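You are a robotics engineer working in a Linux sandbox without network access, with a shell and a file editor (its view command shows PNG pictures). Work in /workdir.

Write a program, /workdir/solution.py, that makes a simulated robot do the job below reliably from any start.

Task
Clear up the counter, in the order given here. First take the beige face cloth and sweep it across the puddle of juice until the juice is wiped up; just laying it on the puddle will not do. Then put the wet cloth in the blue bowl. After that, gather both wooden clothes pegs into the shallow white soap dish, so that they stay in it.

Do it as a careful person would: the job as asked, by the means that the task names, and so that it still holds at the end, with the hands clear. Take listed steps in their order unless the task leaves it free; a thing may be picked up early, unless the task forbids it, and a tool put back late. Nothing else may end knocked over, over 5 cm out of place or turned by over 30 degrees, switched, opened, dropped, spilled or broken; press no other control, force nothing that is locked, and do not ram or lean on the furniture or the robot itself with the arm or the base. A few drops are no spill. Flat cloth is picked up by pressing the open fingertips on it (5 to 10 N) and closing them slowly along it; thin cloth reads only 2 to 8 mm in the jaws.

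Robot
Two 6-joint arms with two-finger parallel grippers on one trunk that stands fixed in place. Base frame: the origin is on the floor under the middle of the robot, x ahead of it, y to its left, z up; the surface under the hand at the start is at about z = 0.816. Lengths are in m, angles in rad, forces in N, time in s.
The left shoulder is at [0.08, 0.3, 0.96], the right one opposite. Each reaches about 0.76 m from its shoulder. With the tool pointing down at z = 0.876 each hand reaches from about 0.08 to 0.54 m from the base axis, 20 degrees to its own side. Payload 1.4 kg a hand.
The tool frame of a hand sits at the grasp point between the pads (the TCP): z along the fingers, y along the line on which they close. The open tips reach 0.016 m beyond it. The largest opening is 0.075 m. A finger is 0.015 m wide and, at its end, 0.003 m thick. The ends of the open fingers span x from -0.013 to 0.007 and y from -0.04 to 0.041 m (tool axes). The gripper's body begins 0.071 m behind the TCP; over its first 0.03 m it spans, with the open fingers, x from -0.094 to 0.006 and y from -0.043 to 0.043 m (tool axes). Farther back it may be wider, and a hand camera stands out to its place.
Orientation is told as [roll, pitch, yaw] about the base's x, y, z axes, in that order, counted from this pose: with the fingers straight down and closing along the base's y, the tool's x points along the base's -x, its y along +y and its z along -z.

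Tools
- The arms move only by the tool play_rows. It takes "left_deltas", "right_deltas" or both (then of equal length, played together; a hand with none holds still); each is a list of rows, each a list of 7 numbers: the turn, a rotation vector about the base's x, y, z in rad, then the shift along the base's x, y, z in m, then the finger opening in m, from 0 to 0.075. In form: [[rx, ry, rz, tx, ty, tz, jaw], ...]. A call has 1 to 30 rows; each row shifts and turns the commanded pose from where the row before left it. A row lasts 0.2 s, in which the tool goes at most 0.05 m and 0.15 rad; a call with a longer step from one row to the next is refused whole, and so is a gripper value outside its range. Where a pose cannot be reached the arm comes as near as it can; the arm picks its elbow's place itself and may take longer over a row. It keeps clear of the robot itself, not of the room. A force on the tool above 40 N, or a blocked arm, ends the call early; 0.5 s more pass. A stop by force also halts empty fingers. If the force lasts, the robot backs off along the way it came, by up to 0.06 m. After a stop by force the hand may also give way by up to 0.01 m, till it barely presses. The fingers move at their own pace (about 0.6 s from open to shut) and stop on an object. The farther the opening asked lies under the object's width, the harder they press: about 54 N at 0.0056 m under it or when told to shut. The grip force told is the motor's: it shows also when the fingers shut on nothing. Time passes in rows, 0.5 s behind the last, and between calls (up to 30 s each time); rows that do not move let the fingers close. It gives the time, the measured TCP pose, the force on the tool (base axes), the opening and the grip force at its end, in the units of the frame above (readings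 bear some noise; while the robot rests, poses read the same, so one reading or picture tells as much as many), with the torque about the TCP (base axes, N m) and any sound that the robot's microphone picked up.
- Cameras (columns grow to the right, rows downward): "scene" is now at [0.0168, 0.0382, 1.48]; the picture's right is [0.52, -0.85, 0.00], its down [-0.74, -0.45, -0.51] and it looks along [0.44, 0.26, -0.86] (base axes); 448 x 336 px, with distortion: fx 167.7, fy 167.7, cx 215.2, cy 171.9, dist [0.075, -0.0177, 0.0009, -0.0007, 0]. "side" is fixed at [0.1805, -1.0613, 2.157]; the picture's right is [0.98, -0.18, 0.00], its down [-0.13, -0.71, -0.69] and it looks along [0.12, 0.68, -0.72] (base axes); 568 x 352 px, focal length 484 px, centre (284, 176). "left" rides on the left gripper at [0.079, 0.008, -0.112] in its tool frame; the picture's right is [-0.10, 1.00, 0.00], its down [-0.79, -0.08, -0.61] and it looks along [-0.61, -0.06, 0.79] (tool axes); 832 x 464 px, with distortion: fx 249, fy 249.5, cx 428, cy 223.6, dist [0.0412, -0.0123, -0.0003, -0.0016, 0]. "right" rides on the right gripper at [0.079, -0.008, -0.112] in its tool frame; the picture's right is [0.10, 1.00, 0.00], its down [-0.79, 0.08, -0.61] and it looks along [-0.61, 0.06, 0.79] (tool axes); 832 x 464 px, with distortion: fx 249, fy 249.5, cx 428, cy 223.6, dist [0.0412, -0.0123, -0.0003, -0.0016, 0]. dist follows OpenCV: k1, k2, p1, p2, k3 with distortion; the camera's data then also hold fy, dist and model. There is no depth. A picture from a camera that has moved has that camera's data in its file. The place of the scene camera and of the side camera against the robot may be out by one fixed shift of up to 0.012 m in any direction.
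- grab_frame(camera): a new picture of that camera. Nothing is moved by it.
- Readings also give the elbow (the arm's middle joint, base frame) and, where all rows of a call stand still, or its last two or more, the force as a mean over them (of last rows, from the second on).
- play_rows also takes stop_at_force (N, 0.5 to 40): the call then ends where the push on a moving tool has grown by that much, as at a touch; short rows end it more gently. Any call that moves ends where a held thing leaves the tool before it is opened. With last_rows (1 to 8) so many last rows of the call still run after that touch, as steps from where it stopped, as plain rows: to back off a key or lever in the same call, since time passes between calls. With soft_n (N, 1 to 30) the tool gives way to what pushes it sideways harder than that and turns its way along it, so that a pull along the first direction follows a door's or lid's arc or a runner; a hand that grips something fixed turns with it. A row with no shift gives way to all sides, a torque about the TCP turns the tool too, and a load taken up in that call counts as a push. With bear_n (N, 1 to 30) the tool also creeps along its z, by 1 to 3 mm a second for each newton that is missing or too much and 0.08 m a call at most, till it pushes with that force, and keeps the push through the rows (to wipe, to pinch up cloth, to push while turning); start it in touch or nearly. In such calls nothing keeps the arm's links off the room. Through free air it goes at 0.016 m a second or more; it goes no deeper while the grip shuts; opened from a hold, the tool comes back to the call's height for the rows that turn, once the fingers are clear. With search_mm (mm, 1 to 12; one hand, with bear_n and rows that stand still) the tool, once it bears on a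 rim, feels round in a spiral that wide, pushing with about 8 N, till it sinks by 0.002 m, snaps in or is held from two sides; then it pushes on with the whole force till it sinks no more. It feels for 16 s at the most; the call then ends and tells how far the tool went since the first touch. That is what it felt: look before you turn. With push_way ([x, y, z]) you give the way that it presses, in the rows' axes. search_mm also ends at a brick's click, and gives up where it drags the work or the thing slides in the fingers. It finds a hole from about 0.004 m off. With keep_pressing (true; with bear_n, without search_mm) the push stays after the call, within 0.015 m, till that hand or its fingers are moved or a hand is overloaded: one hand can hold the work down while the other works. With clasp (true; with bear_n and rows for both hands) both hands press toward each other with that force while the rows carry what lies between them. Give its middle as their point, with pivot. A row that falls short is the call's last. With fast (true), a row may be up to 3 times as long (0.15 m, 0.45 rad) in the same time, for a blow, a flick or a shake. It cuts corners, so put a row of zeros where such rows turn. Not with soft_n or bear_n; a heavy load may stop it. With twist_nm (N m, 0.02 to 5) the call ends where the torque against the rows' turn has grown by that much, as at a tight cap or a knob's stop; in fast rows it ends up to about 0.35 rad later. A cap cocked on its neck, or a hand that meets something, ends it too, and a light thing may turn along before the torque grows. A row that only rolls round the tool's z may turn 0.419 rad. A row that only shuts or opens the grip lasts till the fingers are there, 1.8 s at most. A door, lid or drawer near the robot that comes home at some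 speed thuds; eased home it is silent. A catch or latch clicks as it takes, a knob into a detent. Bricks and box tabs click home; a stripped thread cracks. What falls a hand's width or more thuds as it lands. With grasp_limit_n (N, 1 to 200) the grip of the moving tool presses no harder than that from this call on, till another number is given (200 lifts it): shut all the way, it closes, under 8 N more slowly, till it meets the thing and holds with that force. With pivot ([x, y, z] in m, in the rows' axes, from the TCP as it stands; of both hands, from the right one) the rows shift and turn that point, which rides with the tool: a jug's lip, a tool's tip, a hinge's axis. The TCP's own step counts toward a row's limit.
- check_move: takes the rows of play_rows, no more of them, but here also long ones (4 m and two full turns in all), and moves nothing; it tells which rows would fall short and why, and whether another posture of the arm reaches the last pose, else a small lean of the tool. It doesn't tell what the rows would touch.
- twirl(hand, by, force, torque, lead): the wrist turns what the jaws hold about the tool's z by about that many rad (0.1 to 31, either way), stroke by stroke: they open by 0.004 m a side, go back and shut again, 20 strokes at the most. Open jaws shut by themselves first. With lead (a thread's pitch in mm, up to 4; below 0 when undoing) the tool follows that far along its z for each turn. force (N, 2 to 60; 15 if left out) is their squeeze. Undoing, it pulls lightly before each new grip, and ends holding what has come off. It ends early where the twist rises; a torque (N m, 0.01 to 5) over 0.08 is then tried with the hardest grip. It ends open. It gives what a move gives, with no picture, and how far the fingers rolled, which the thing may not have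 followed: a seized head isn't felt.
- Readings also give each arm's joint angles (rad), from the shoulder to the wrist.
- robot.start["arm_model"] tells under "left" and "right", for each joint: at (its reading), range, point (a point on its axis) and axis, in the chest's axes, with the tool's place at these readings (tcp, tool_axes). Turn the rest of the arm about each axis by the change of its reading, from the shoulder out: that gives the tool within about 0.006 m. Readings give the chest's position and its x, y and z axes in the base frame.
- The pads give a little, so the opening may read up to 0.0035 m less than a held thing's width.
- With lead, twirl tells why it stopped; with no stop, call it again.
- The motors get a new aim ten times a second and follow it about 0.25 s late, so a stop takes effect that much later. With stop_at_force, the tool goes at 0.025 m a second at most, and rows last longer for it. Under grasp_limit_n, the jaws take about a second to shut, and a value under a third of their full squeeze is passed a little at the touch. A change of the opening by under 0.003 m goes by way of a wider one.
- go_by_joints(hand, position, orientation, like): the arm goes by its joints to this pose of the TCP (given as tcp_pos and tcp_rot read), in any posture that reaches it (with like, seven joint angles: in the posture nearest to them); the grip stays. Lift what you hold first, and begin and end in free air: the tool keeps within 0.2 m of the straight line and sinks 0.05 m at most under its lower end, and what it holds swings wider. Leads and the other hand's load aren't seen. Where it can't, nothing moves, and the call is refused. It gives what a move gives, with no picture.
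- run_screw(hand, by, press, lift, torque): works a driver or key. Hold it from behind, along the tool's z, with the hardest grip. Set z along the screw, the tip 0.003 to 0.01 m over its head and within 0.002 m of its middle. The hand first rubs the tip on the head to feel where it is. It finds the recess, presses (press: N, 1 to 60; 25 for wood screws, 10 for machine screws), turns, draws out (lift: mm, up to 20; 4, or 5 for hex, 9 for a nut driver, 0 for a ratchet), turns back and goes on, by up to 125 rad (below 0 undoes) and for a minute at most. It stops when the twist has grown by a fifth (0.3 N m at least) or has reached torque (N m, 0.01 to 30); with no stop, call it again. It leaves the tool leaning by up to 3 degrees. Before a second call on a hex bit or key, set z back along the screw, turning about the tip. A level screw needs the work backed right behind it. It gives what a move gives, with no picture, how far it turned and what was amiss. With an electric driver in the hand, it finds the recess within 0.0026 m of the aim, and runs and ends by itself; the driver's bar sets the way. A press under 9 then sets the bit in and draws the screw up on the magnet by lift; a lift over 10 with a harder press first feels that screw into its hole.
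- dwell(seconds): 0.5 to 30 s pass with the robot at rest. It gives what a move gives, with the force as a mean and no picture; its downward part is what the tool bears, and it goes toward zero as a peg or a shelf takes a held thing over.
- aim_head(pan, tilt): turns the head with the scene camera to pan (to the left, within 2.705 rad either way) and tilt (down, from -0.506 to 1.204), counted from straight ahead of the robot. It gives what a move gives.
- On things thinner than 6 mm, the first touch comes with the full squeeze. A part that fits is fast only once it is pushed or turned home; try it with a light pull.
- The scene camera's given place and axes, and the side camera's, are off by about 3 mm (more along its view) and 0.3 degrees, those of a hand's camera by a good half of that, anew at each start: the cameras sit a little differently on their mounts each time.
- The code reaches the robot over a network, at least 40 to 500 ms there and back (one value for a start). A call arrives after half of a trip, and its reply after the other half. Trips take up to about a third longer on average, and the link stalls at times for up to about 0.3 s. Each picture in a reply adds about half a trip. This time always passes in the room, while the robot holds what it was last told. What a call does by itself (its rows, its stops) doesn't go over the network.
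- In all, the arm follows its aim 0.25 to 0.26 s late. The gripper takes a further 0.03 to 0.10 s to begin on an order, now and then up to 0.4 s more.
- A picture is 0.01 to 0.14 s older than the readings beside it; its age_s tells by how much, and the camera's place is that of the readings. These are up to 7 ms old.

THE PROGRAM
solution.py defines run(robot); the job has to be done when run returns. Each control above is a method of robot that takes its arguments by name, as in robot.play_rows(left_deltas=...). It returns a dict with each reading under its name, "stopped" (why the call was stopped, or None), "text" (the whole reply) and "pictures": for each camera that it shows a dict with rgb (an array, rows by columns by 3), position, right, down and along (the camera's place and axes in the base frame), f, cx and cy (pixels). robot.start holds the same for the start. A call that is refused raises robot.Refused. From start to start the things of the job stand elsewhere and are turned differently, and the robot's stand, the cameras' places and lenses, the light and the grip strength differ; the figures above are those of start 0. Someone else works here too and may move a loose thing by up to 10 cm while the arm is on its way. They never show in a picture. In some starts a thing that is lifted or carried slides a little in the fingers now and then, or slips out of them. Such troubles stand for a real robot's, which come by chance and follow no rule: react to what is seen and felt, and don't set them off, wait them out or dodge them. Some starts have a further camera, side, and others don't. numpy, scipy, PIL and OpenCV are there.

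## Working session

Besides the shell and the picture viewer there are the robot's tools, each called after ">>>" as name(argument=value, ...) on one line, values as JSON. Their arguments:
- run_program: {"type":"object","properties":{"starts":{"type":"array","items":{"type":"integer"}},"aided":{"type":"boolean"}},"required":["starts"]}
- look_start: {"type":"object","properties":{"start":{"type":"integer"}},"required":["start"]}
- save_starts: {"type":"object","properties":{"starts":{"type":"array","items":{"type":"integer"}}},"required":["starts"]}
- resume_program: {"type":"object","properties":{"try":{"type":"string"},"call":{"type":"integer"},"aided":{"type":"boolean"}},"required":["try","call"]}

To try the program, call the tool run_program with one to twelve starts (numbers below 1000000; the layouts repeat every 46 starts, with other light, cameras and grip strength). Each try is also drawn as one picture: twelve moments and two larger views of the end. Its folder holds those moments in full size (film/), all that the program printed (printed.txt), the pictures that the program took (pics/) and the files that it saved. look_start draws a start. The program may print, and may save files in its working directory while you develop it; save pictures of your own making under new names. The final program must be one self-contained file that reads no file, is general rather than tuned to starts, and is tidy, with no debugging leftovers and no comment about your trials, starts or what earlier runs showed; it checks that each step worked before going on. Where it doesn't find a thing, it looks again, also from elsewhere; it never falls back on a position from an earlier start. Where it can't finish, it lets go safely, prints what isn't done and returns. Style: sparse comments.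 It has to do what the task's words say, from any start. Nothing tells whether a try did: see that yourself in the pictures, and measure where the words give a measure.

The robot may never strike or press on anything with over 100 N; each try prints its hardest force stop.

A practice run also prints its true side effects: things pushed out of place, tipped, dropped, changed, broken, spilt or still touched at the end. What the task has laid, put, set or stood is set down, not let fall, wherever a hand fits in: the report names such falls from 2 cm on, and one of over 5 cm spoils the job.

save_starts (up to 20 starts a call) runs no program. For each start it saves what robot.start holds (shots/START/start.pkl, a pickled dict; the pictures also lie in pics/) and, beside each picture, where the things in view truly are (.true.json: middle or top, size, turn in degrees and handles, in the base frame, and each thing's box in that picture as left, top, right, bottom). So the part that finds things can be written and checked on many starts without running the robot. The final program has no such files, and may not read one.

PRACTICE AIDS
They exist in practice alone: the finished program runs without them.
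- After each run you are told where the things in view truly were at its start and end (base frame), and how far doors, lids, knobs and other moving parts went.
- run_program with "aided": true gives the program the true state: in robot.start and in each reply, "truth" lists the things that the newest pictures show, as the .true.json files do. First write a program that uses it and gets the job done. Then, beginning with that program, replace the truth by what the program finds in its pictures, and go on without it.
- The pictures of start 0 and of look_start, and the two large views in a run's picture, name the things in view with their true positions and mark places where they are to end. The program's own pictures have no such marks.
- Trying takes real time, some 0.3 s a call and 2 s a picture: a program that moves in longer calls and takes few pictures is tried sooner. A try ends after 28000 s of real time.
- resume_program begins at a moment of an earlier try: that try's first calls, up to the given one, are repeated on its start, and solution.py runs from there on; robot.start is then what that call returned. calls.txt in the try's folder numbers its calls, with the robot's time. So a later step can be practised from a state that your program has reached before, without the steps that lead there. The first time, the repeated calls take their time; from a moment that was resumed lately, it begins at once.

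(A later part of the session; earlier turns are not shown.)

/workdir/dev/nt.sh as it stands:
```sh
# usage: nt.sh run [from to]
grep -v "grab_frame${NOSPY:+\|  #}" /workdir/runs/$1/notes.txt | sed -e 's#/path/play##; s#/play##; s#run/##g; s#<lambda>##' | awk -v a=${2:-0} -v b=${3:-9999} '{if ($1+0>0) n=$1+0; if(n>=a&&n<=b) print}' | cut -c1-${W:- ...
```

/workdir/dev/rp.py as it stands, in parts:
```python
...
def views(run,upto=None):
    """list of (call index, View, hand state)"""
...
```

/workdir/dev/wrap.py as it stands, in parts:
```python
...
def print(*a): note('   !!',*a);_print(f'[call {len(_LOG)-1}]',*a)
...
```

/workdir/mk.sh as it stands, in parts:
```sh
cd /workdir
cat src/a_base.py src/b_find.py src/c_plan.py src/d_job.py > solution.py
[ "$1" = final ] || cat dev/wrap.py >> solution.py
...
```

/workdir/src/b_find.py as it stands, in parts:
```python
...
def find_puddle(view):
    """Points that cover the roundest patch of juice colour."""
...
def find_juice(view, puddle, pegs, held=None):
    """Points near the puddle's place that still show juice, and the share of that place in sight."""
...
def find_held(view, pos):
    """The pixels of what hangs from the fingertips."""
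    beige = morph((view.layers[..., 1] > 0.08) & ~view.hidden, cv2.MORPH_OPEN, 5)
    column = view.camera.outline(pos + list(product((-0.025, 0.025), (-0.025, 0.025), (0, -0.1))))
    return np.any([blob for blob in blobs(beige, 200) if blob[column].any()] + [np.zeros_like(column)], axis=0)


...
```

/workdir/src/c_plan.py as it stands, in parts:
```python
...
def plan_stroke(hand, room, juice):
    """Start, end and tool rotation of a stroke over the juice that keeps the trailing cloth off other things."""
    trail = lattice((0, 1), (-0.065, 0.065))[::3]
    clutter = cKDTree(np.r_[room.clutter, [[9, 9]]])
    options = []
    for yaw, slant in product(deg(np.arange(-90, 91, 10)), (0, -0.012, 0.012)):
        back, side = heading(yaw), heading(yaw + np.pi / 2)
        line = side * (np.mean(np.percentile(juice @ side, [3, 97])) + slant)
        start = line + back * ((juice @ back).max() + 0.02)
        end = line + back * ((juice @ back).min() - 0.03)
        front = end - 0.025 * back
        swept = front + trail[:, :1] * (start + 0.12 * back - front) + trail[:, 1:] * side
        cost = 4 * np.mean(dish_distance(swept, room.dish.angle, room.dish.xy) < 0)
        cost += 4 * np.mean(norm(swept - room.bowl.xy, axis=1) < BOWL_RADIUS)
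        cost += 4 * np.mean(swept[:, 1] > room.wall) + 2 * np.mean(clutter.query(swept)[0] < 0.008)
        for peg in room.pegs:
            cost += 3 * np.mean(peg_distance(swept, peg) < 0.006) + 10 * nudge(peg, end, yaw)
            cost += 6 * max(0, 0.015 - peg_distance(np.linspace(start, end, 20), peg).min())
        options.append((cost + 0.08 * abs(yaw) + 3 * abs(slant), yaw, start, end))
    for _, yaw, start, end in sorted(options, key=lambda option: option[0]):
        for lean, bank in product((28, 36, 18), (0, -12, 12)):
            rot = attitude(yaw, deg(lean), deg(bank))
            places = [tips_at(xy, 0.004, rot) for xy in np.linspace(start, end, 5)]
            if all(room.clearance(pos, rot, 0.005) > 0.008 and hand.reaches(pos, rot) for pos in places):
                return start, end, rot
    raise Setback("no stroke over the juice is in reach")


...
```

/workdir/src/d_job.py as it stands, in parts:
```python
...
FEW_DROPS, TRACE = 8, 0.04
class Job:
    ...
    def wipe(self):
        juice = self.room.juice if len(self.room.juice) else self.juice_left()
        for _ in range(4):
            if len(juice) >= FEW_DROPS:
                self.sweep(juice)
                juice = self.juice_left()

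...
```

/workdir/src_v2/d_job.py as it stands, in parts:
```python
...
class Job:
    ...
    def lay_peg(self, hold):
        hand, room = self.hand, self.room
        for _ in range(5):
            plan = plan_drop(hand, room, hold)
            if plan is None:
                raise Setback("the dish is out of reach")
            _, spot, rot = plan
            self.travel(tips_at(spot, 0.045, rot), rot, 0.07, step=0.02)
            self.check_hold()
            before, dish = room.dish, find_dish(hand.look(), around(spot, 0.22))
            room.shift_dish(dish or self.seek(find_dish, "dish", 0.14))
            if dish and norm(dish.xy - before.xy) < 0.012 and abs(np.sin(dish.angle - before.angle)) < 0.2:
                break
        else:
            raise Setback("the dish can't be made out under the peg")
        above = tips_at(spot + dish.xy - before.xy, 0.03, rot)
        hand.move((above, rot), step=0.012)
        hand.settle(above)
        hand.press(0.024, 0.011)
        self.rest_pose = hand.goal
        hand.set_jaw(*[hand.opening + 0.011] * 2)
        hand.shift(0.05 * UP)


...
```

View /workdir/dev/a.png

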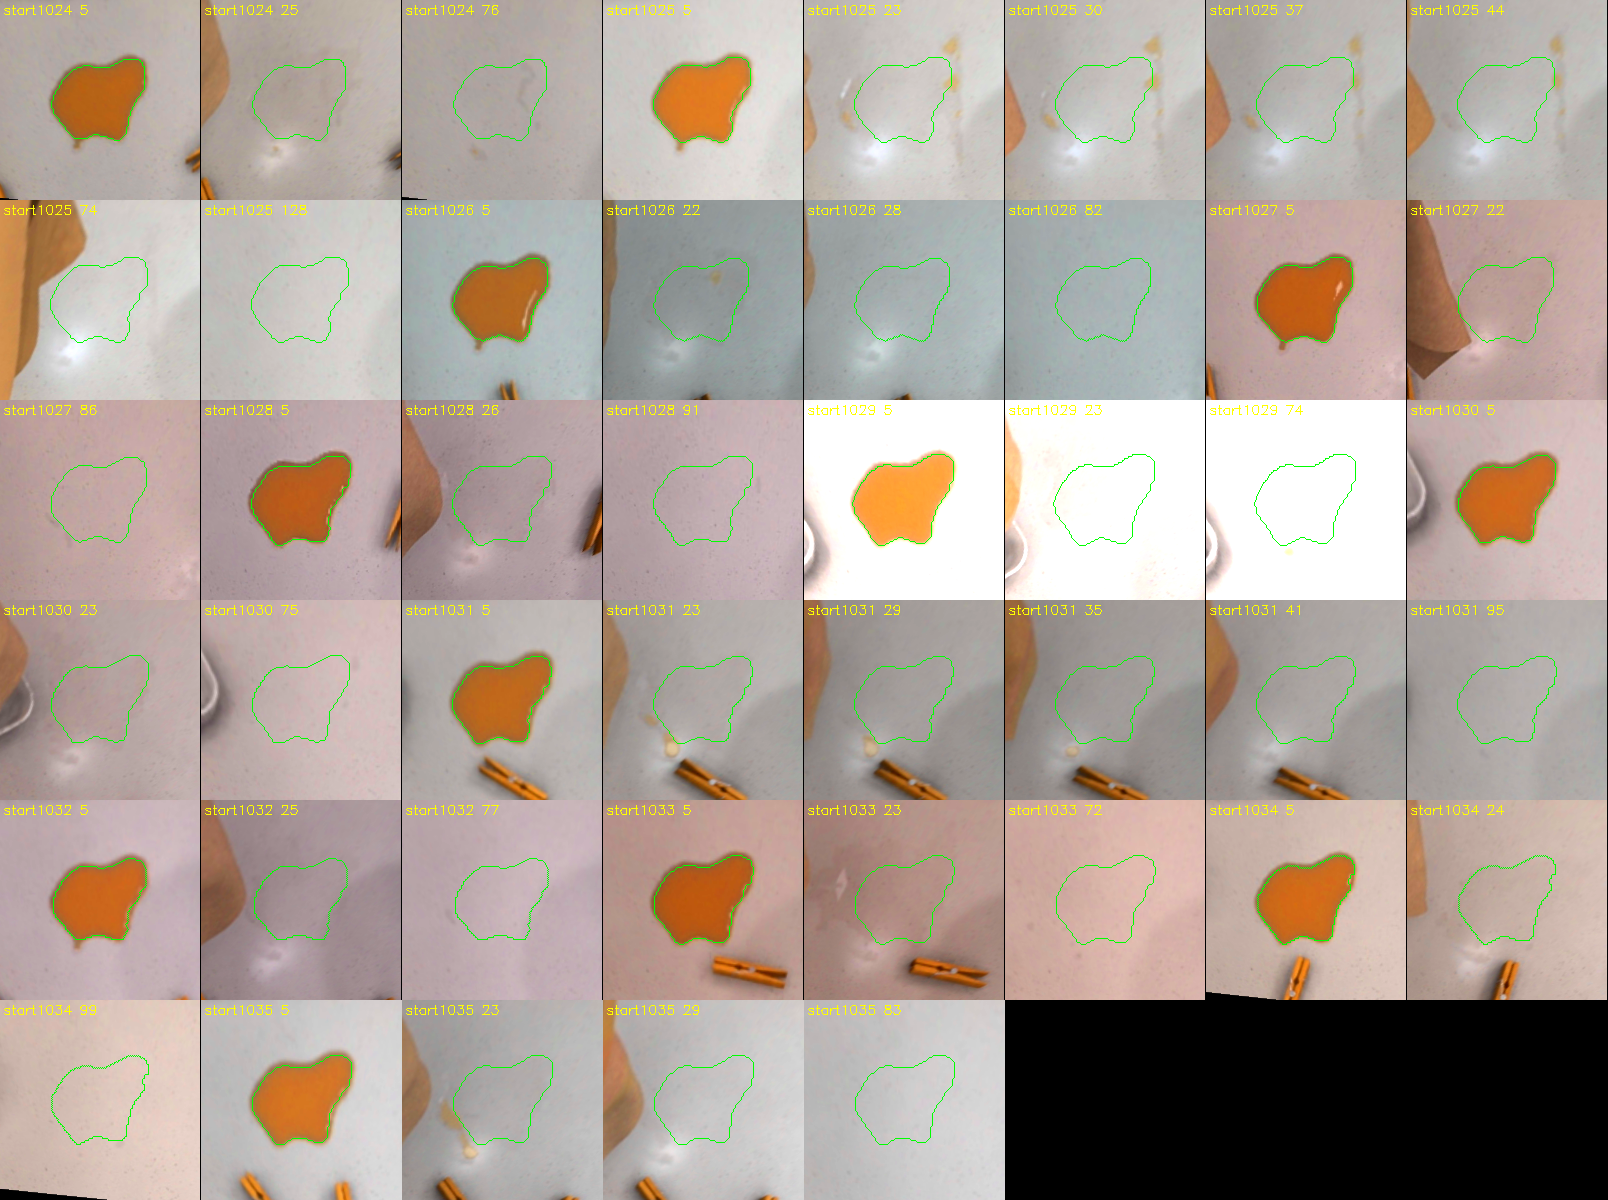

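```bash
cd /workdir && W=150 sh dev/nt.sh 025_start1025 10 45 | grep -v "find_bowl\|find_dish\|find_pegs"; W=150 sh dev/nt.sh 025_start1031 17 42 | grep -v "find_bowl\|find_dish\|find_pegs"; cd dev; cat > t41.py <<'E'
from rp import *
for r in sys.argv[1:]:
    L=open(f'/workdir/runs/{r}/notes.txt').read().split('\n')
    idx=[int(l.split()[0]) for l in L if 'grab_frame' in l and 'juice_left' in l]
    vs=views(r);pud=find_puddle(vs[2]);print(r,'puddle',pud.mean(0),pud.min(0),pud.max(0))
    for v in vs:
        if v.call in idx:
            j,s=find_juice(v,pud,[],find_held(v,v.pos))
            if len(j): print(v.call,len(j),j.min(0),j.max(0))
E
python3 t41.py 025_start1025 025_start1031
```

```text
10 25.6 approach/move/follow [0.6965, 0.3269, 0.8588] [ -1. -43.   3.] F [-9.9, -0.4, -1.0] jaw 0.0599 0.0 
11 26.6 pinch/approach/shift [0.6971, 0.3275, 0.8494] [ -0. -43.   3.] F [13.8, 0.0, 1.7] jaw 0.0599 0.1 
12 28.5 pinch/press/shift [0.7102, 0.3281, 0.8473] [ -1. -47.   3.] F [6.0, 0.0, 6.3] jaw 0.0599 0.1 
13 32.1 pinch_on_counter/pinch/set_jaw [0.7105, 0.328, 0.8474] [ -1. -47.   4.] F [-2.3, -0.5, 3.5] jaw 0.0036 60.0 
14 33.1 pinch_on_counter/pinch/set_jaw [0.7105, 0.328, 0.8475] [ -1. -47.   4.] F [-3.1, 0.2, 3.4] jaw 0.0036 60.3 
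15 34.6 pinch_on_counter/pinch/shift [0.6967, 0.3273, 0.8504] [ -1. -43.   3.] F [-14.0, -0.7, -0.5] jaw 0.0036 60.3 
16 38.8 carry/move/follow [0.691, 0.3301, 1.0622] [ -1. -59.   4.] F [9.9, 0.6, 3.2] jaw 0.0036 60.1 
17 41.3 carry/move/follow [0.6202, 0.2354, 1.0545] [ -3. -45.   3.] F [11.4, -1.9, 3.6] jaw 0.0036 59.8 
18 45.5 carry/move/follow [0.6186, 0.233, 0.8559] [ -1. -34.   2.] F [8.6, -1.2, 4.1] jaw 0.0036 60.1 
19 52.8 carry/move/follow [0.5356, 0.2414, 0.8548] [ -3. -37.   3.] F [5.1, -1.5, 1.6] jaw 0.0036 60.3 
20 55.3 carry/move/follow [0.5021, 0.2256, 0.8552] [ -2. -37.   3.] F [5.1, -1.8, 2.9] jaw 0.0036 60.6 
21 59.9 carry/move/follow [0.5379, 0.2318, 1.0677] [ -1. -32.   2.] F [-11.8, 0.5, -7.3] jaw 0.0036 60.2 
22 62.8 carry/move/follow [0.4638, 0.4007, 1.0616] [  2. -21.   1.] F [5.8, 2.2, 2.3] jaw 0.0036 60.0 
   # find_juice (126, 1.0)
24 67.8 carry/move/follow [0.6355, 0.2391, 1.0671] [ -5. -51.   4.] F [-5.1, 1.0, -1.9] jaw 0.0036 60.5 
25 72.0 carry/move/follow [0.6405, 0.2362, 0.8626] [ -1. -34.   2.] F [7.4, -0.5, 5.1] jaw 0.0036 59.7 
26 79.4 carry/move/follow [0.5589, 0.2445, 0.8613] [ -3. -38.   2.] F [4.1, -0.2, 4.5] jaw 0.0036 60.0 
27 82.0 carry/move/follow [0.525, 0.2289, 0.8616] [ -3. -39.   3.] F [4.9, -1.5, 3.8] jaw 0.0036 59.8 
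28 86.5 carry/move/follow [0.5556, 0.2353, 1.0578] [ -1. -35.   2.] F [-4.4, 0.1, -4.9] jaw 0.0036 59.9 
29 89.4 carry/move/follow [0.4641, 0.4023, 1.0594] [  2. -21.   1.] F [-1.5, -1.4, -4.0] jaw 0.0036 59.5 
   # find_juice (134, 1.0)
31 95.3 carry/move/follow [0.6361, 0.2359, 1.0676] [ -4. -51.   4.] F [-6.8, 0.6, -3.6] jaw 0.0036 60.0 
32 99.5 carry/move/follow [0.6402, 0.2339, 0.8632] [ -1. -35.   2.] F [9.9, -1.9, 4.5] jaw 0.0036 59.9 
33 106.8 carry/move/follow [0.5556, 0.2412, 0.8623] [ -3. -38.   3.] F [5.6, 0.0, 4.0] jaw 0.0036 59.9 
34 109.4 carry/move/follow [0.5202, 0.2267, 0.8617] [ -2. -39.   3.] F [6.0, -1.3, 3.3] jaw 0.0036 59.7 
35 113.8 carry/move/follow [0.5504, 0.2322, 1.0652] [ -1. -34.   2.] F [-10.2, 0.9, -7.3] jaw 0.0036 60.1 
36 116.8 carry/move/follow [0.4619, 0.402, 1.0626] [  2. -21.   1.] F [-5.1, -1.3, -5.2] jaw 0.0036 60.1 
   # find_juice (98, 1.0)
38 122.8 carry/move/follow [0.6341, 0.238, 1.0667] [ -4. -51.   4.] F [-5.9, 1.1, -1.8] jaw 0.0036 60.1 
39 127.1 carry/move/follow [0.6379, 0.2341, 0.8629] [ -1. -34.   2.] F [10.4, -1.5, 6.0] jaw 0.0036 60.3 
40 134.6 carry/move/follow [0.5663, 0.2428, 0.8611] [ -2. -38.   2.] F [5.6, -0.9, 3.3] jaw 0.0036 59.7 
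41 138.3 carry/move/follow [0.518, 0.2364, 0.861] [ -1. -38.   2.] F [5.3, 0.8, 3.6] jaw 0.0036 60.6 
42 142.8 carry/move/follow [0.5483, 0.2343, 1.0676] [ -1. -34.   2.] F [-9.8, 1.2, -6.7] jaw 0.0036 60.1 
43 145.8 carry/move/follow [0.4623, 0.4022, 1.0604] [  2. -21.   1.] F [4.3, 1.1, 1.1] jaw 0.0036 60.3 
   # find_juice (77, 1.0)
45 148.2 carry/move/follow [0.4614, 0.4007, 1.1143] [  4. -29.   0.] F [-5.9, -1.6, -7.4] jaw 0.0036 59.9 
17 44.0 carry/move/follow [0.6032, 0.2704, 1.0711] [-23. -40.  61.] F [-12.8, 2.6, -6.6] jaw 0.0039 42.9 
18 48.3 carry/move/follow [0.6033, 0.2657, 0.8518] [ -3. -30.  51.] F [9.5, -0.8, 3.1] jaw 0.0039 42.4 
19 55.8 carry/move/follow [0.539, 0.2002, 0.848] [ -5. -31.  52.] F [-3.7, 2.6, 0.9] jaw 0.0039 42.6 
20 58.3 carry/move/follow [0.5318, 0.1638, 0.8472] [ -5. -31.  52.] F [6.5, -1.7, 3.0] jaw 0.0039 42.4 
21 62.9 carry/move/follow [0.5496, 0.2065, 1.0562] [-15. -35.  57.] F [-7.3, 2.1, -5.6] jaw 0.0039 42.2 
22 66.8 carry/move/follow [0.4597, 0.4061, 1.0595] [  3. -21.  -1.] F [10.5, 2.6, 4.7] jaw 0.0037 42.2 
   # find_juice (95, 1.0)
24 73.4 carry/move/follow [0.5222, 0.2433, 1.0652] [ 19. -18. -85.] F [-11.4, 1.3, -7.9] jaw 0.0037 42.4 
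25 77.9 carry/move/follow [0.5244, 0.2464, 0.8556] [ 17. -18. -86.] F [-7.9, 0.3, 2.6] jaw 0.0039 41.5 
26 83.4 carry/move/follow [0.5213, 0.3174, 0.845] [ 18. -19. -87.] F [8.7, -1.2, 1.2] jaw 0.0039 41.9 
27 87.9 carry/move/follow [0.5199, 0.2715, 1.0575] [ 18. -18. -86.] F [-3.9, 0.9, -4.1] jaw 0.0039 41.5 
28 91.1 carry/move/follow [0.4607, 0.4044, 1.0591] [  2. -21.  -3.] F [7.3, 0.5, 3.6] jaw 0.0039 41.7 
   # find_juice (62, 1.0)
30 95.8 carry/move/follow [0.518, 0.2458, 1.0639] [  23.  -28. -100.] F [0.8, 0.1, 1.4] jaw 0.0038 41.7 
31 100.1 carry/move/follow [0.5276, 0.2479, 0.8566] [  6. -28. -94.] F [2.3, 0.0, 3.0] jaw 0.0038 41.3 
32 105.6 carry/move/follow [0.532, 0.3044, 0.8496] [  7. -30. -95.] F [11.7, -0.6, 3.0] jaw 0.0038 41.8 
33 110.4 carry/move/follow [0.5162, 0.2607, 1.0529] [  21.  -27. -100.] F [-6.5, 0.4, -7.5] jaw 0.0038 42.1 
34 114.2 carry/move/follow [0.4612, 0.4039, 1.057] [  3. -21.  -3.] F [6.5, 0.1, 4.5] jaw 0.0039 42.1 
   # find_juice (25, 1.0)
36 119.0 carry/move/follow [0.4998, 0.2457, 1.0666] [ 21. -28. -99.] F [-1.8, -0.1, -1.1] jaw 0.0037 41.4 
37 123.4 carry/move/follow [0.5066, 0.2491, 0.8557] [  5. -28. -93.] F [-0.4, -0.4, 5.0] jaw 0.0037 41.7 
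38 128.8 carry/move/follow [0.5161, 0.3027, 0.8496] [  7. -30. -95.] F [10.5, -0.9, 3.0] jaw 0.0037 41.7 
39 133.6 carry/move/follow [0.5008, 0.2572, 1.0538] [  19.  -28. -100.] F [-0.5, 0.1, -2.9] jaw 0.0037 41.9 
40 137.6 carry/move/follow [0.4617, 0.404, 1.0587] [  3. -21.  -3.] F [-5.2, -2.7, -5.9] jaw 0.004 42.2 
   # find_juice (0, 0.99)
42 140.1 carry/move/follow [0.4602, 0.4043, 1.1113] [  6. -29.  -4.] F [-1.8, -1.1, -1.6] jaw 0.004 42.3 
025_start1025 puddle [0.559 0.232] [0.518 0.186] [0.598 0.278]
23 122 [0.535 0.176] [0.619 0.294]
30 123 [0.531 0.176] [0.621 0.292]
37 100 [0.531 0.178] [0.621 0.292]
44 71 [0.571 0.176] [0.621 0.188]
025_start1031 puddle [0.553 0.236] [0.512 0.188] [0.594 0.282]
23 94 [0.497 0.26 ] [0.537 0.292]
29 60 [0.497 0.262] [0.517 0.276]
35 22 [0.497 0.262] [0.505 0.272]
```

View /workdir/runs/025_start1025/film.png

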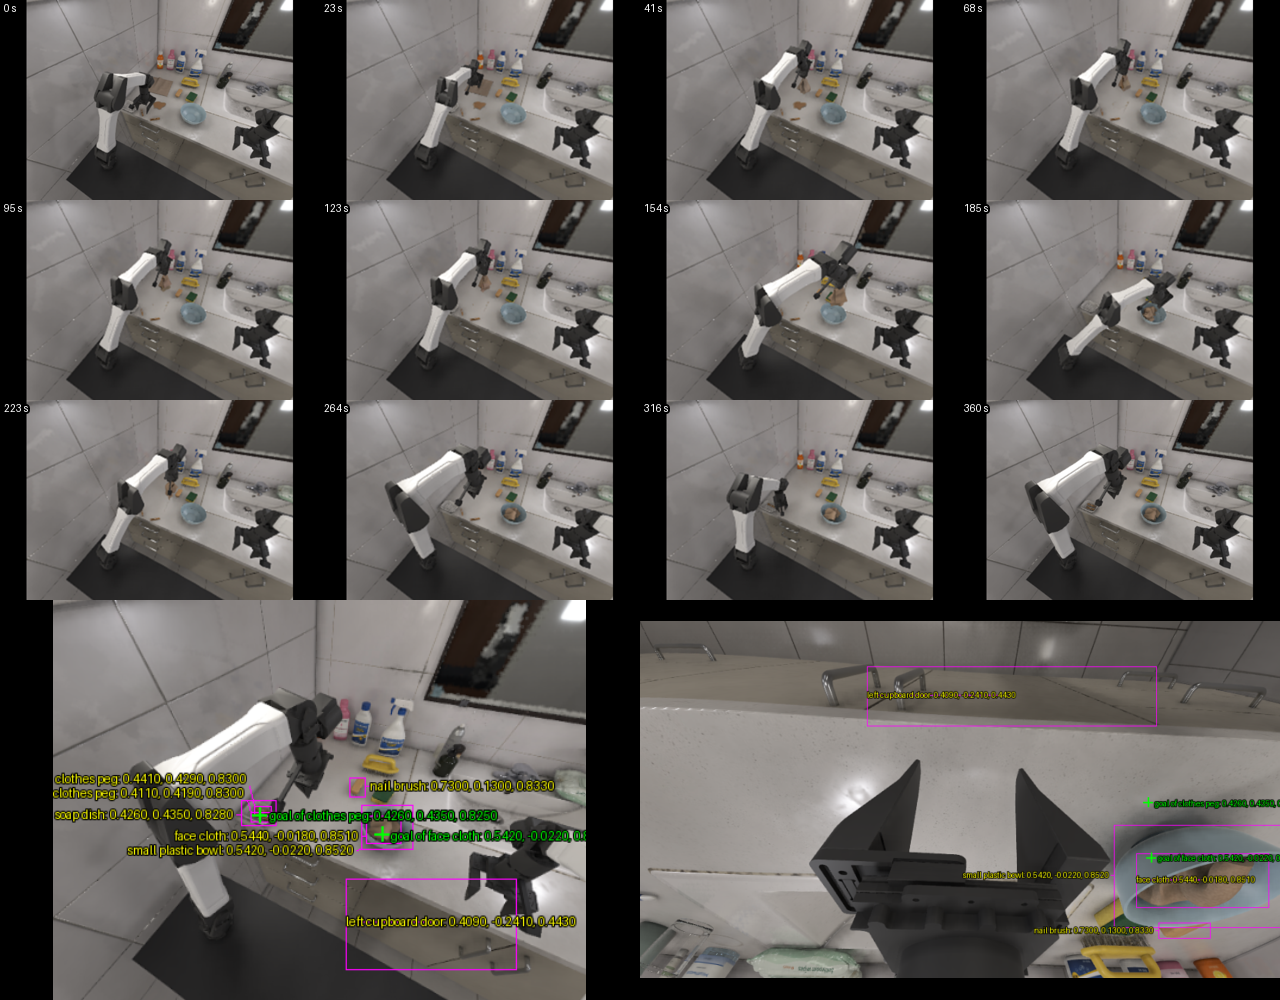

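```bash
cd /workdir && python3 - <<'E'
def sub(f,a,b):
    s=open(f).read(); assert s.count(a)==1,(f,a,s.count(a)); open(f,'w').write(s.replace(a,b))
sub('src/c_plan.py','''    """Start, end and tool rotation of a stroke over the juice that keeps the trailing cloth off other things."""
''','''    """Start, end and tool rotation of a stroke over the main patch that keeps the trailing cloth off other things."""
    juice = juice[max(cKDTree(juice).query_ball_point(juice[::3], 0.06), key=len)]
''')
sub('src/d_job.py','''        for _ in range(4):
            if len(juice) >= FEW_DROPS:''','''        for _ in range(5):
            if len(juice) >= FEW_DROPS:''')
E
awk 'length > 120' src/*.py; sh mk.sh; W=150 sh dev/nt.sh 025_start1034 24 52 | grep -v "find_dish\|find_pegs"; cd dev; cat raw.py | head -20
```

```text
1221 solution.py
25 73.6 carry/move/follow [0.402, 0.4109, 1.1073] [  6. -25.  -5.] F [-0.1, 0.3, -2.8] jaw 0.0034 56.0 
26 79.7 carry/move/follow [0.4469, -0.0353, 1.135] [  4. -50. -45.] F [4.1, -3.3, 4.0] jaw 0.0034 55.6 
   # sideways_hang [0.008, 0.009]
28 85.3 carry/move/follow [0.438, -0.0481, 0.9679] [  3. -25. -44.] F [-0.6, -0.3, 0.5] jaw 0.0034 56.2 
   # find_bowl [0.47, -0.058, 0.071, 0.64]
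30 88.6 carry/move/follow [0.4509, -0.0462, 0.8839] [  2. -19. -43.] F [-3.2, 2.0, 0.5] jaw 0.0034 56.2 
   # find_overhang None
32 90.2 use_cloth/stow/set_jaw [0.4503, -0.0457, 0.8786] [  2. -19. -44.] F [2.2, -1.0, 0.5] jaw 0.0287 0.0 
33 92.8 stow/move/follow [0.4511, -0.0468, 0.9786] [  2. -27. -44.] F [-0.4, 1.7, -1.6] jaw 0.0287 0.1 
34 96.0 look_from/travel/follow [0.3227, 0.2219, 1.0411] [  2. -11.  -3.] F [-0.2, 1.1, 0.1] jaw 0.0287 0.0 
35 97.1 survey/look_from/set_jaw [0.3221, 0.2222, 1.0414] [  2. -11.  -3.] F [1.8, -1.5, 0.9] jaw 0.0001 42.3 
   # find_bowl [0.458, -0.054, 0.071, 0.35]
37 102.1 look_from/travel/follow [0.3887, 0.2039, 1.0824] [  2. -21.  -3.] F [-3.6, 1.6, -5.1] jaw 0.0001 43.0 
   # find_bowl [0.466, -0.062, 0.064, 0.43]
   # find_juice (0, 0.77)
   # find_juice (0, 1.0)
   = survey in_bowl 0.92 wiped True dish [0.506, 0.416, 1.745, 0.815] bowl [0.466, -0.062, 0.064, 0.43] loose [[0.403, 0.256, 2.831, 0.0], [0.382, 0.0
39 109.1 pinch_in_bowl/travel/follow [0.4578, -0.0509, 0.9653] [  2. -28. -44.] F [-7.9, 8.1, -4.3] jaw 0.0503 0.1 
40 111.5 approach/move/follow [0.4614, -0.0576, 0.8765] [  2. -22. -44.] F [-2.1, 2.6, 0.7] jaw 0.0503 0.1 
41 113.4 pinch/press/shift [0.4653, -0.0612, 0.8535] [  2. -24. -44.] F [-4.6, 3.7, 1.3] jaw 0.0503 0.0 
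42 114.2 pinch/press/shift [0.4661, -0.0626, 0.8503] [  2. -24. -44.] F [4.8, -4.0, 2.8] jaw 0.0503 0.1 
43 115.1 pinch/press/shift [0.4668, -0.0631, 0.8474] [  2. -24. -44.] F [2.6, -0.6, 4.8] jaw 0.0498 0.1 
44 118.2 pinch_in_bowl/pinch/set_jaw [0.4684, -0.065, 0.8496] [  2. -25. -44.] F [-4.5, 3.3, 2.8] jaw 0.0107 47.8 
45 119.1 pinch_in_bowl/pinch/set_jaw [0.4684, -0.065, 0.8496] [  2. -25. -44.] F [-3.0, 3.9, 1.8] jaw 0.0107 48.0 
46 120.6 pinch_in_bowl/pinch/shift [0.4636, -0.0602, 0.859] [  2. -23. -44.] F [3.6, -3.1, -1.1] jaw 0.01 47.4 
47 125.2 carry/move/follow [0.4628, -0.0577, 1.0748] [  3. -44. -45.] F [4.6, -4.2, 2.7] jaw 0.0101 46.9 
48 126.5 carry/move/follow [0.4632, -0.0584, 1.1045] [  4. -48. -45.] F [4.7, -3.9, 2.6] jaw 0.0101 46.4 
49 128.8 carry/move/follow [0.4479, -0.0433, 1.1275] [  4. -49. -45.] F [8.7, -6.6, 7.1] jaw 0.0101 46.4 
   # sideways_hang [-0.013, -0.015]
51 134.8 carry/move/follow [0.459, -0.0263, 0.966] [  3. -25. -44.] F [-11.5, 8.0, -5.0] jaw 0.0101 46.6 
   # find_bowl [0.472, -0.058, 0.071, 0.524]
# raw.py scale cols run:call ...
from rp import *
ims=[];k=float(sys.argv[1])
for a in sys.argv[3:]:
    r,*cs=a.split(':');L=log(r)
    for c in cs:
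        im=pic(L[int(c)][2]['pictures']['left'])['rgb'];ims.append(up(cv2.resize(im,None,fx=k,fy=k,interpolation=cv2.INTER_AREA),f'{r[9:]} {c}'))
sheet(ims,int(sys.argv[2]),'a.png')
```

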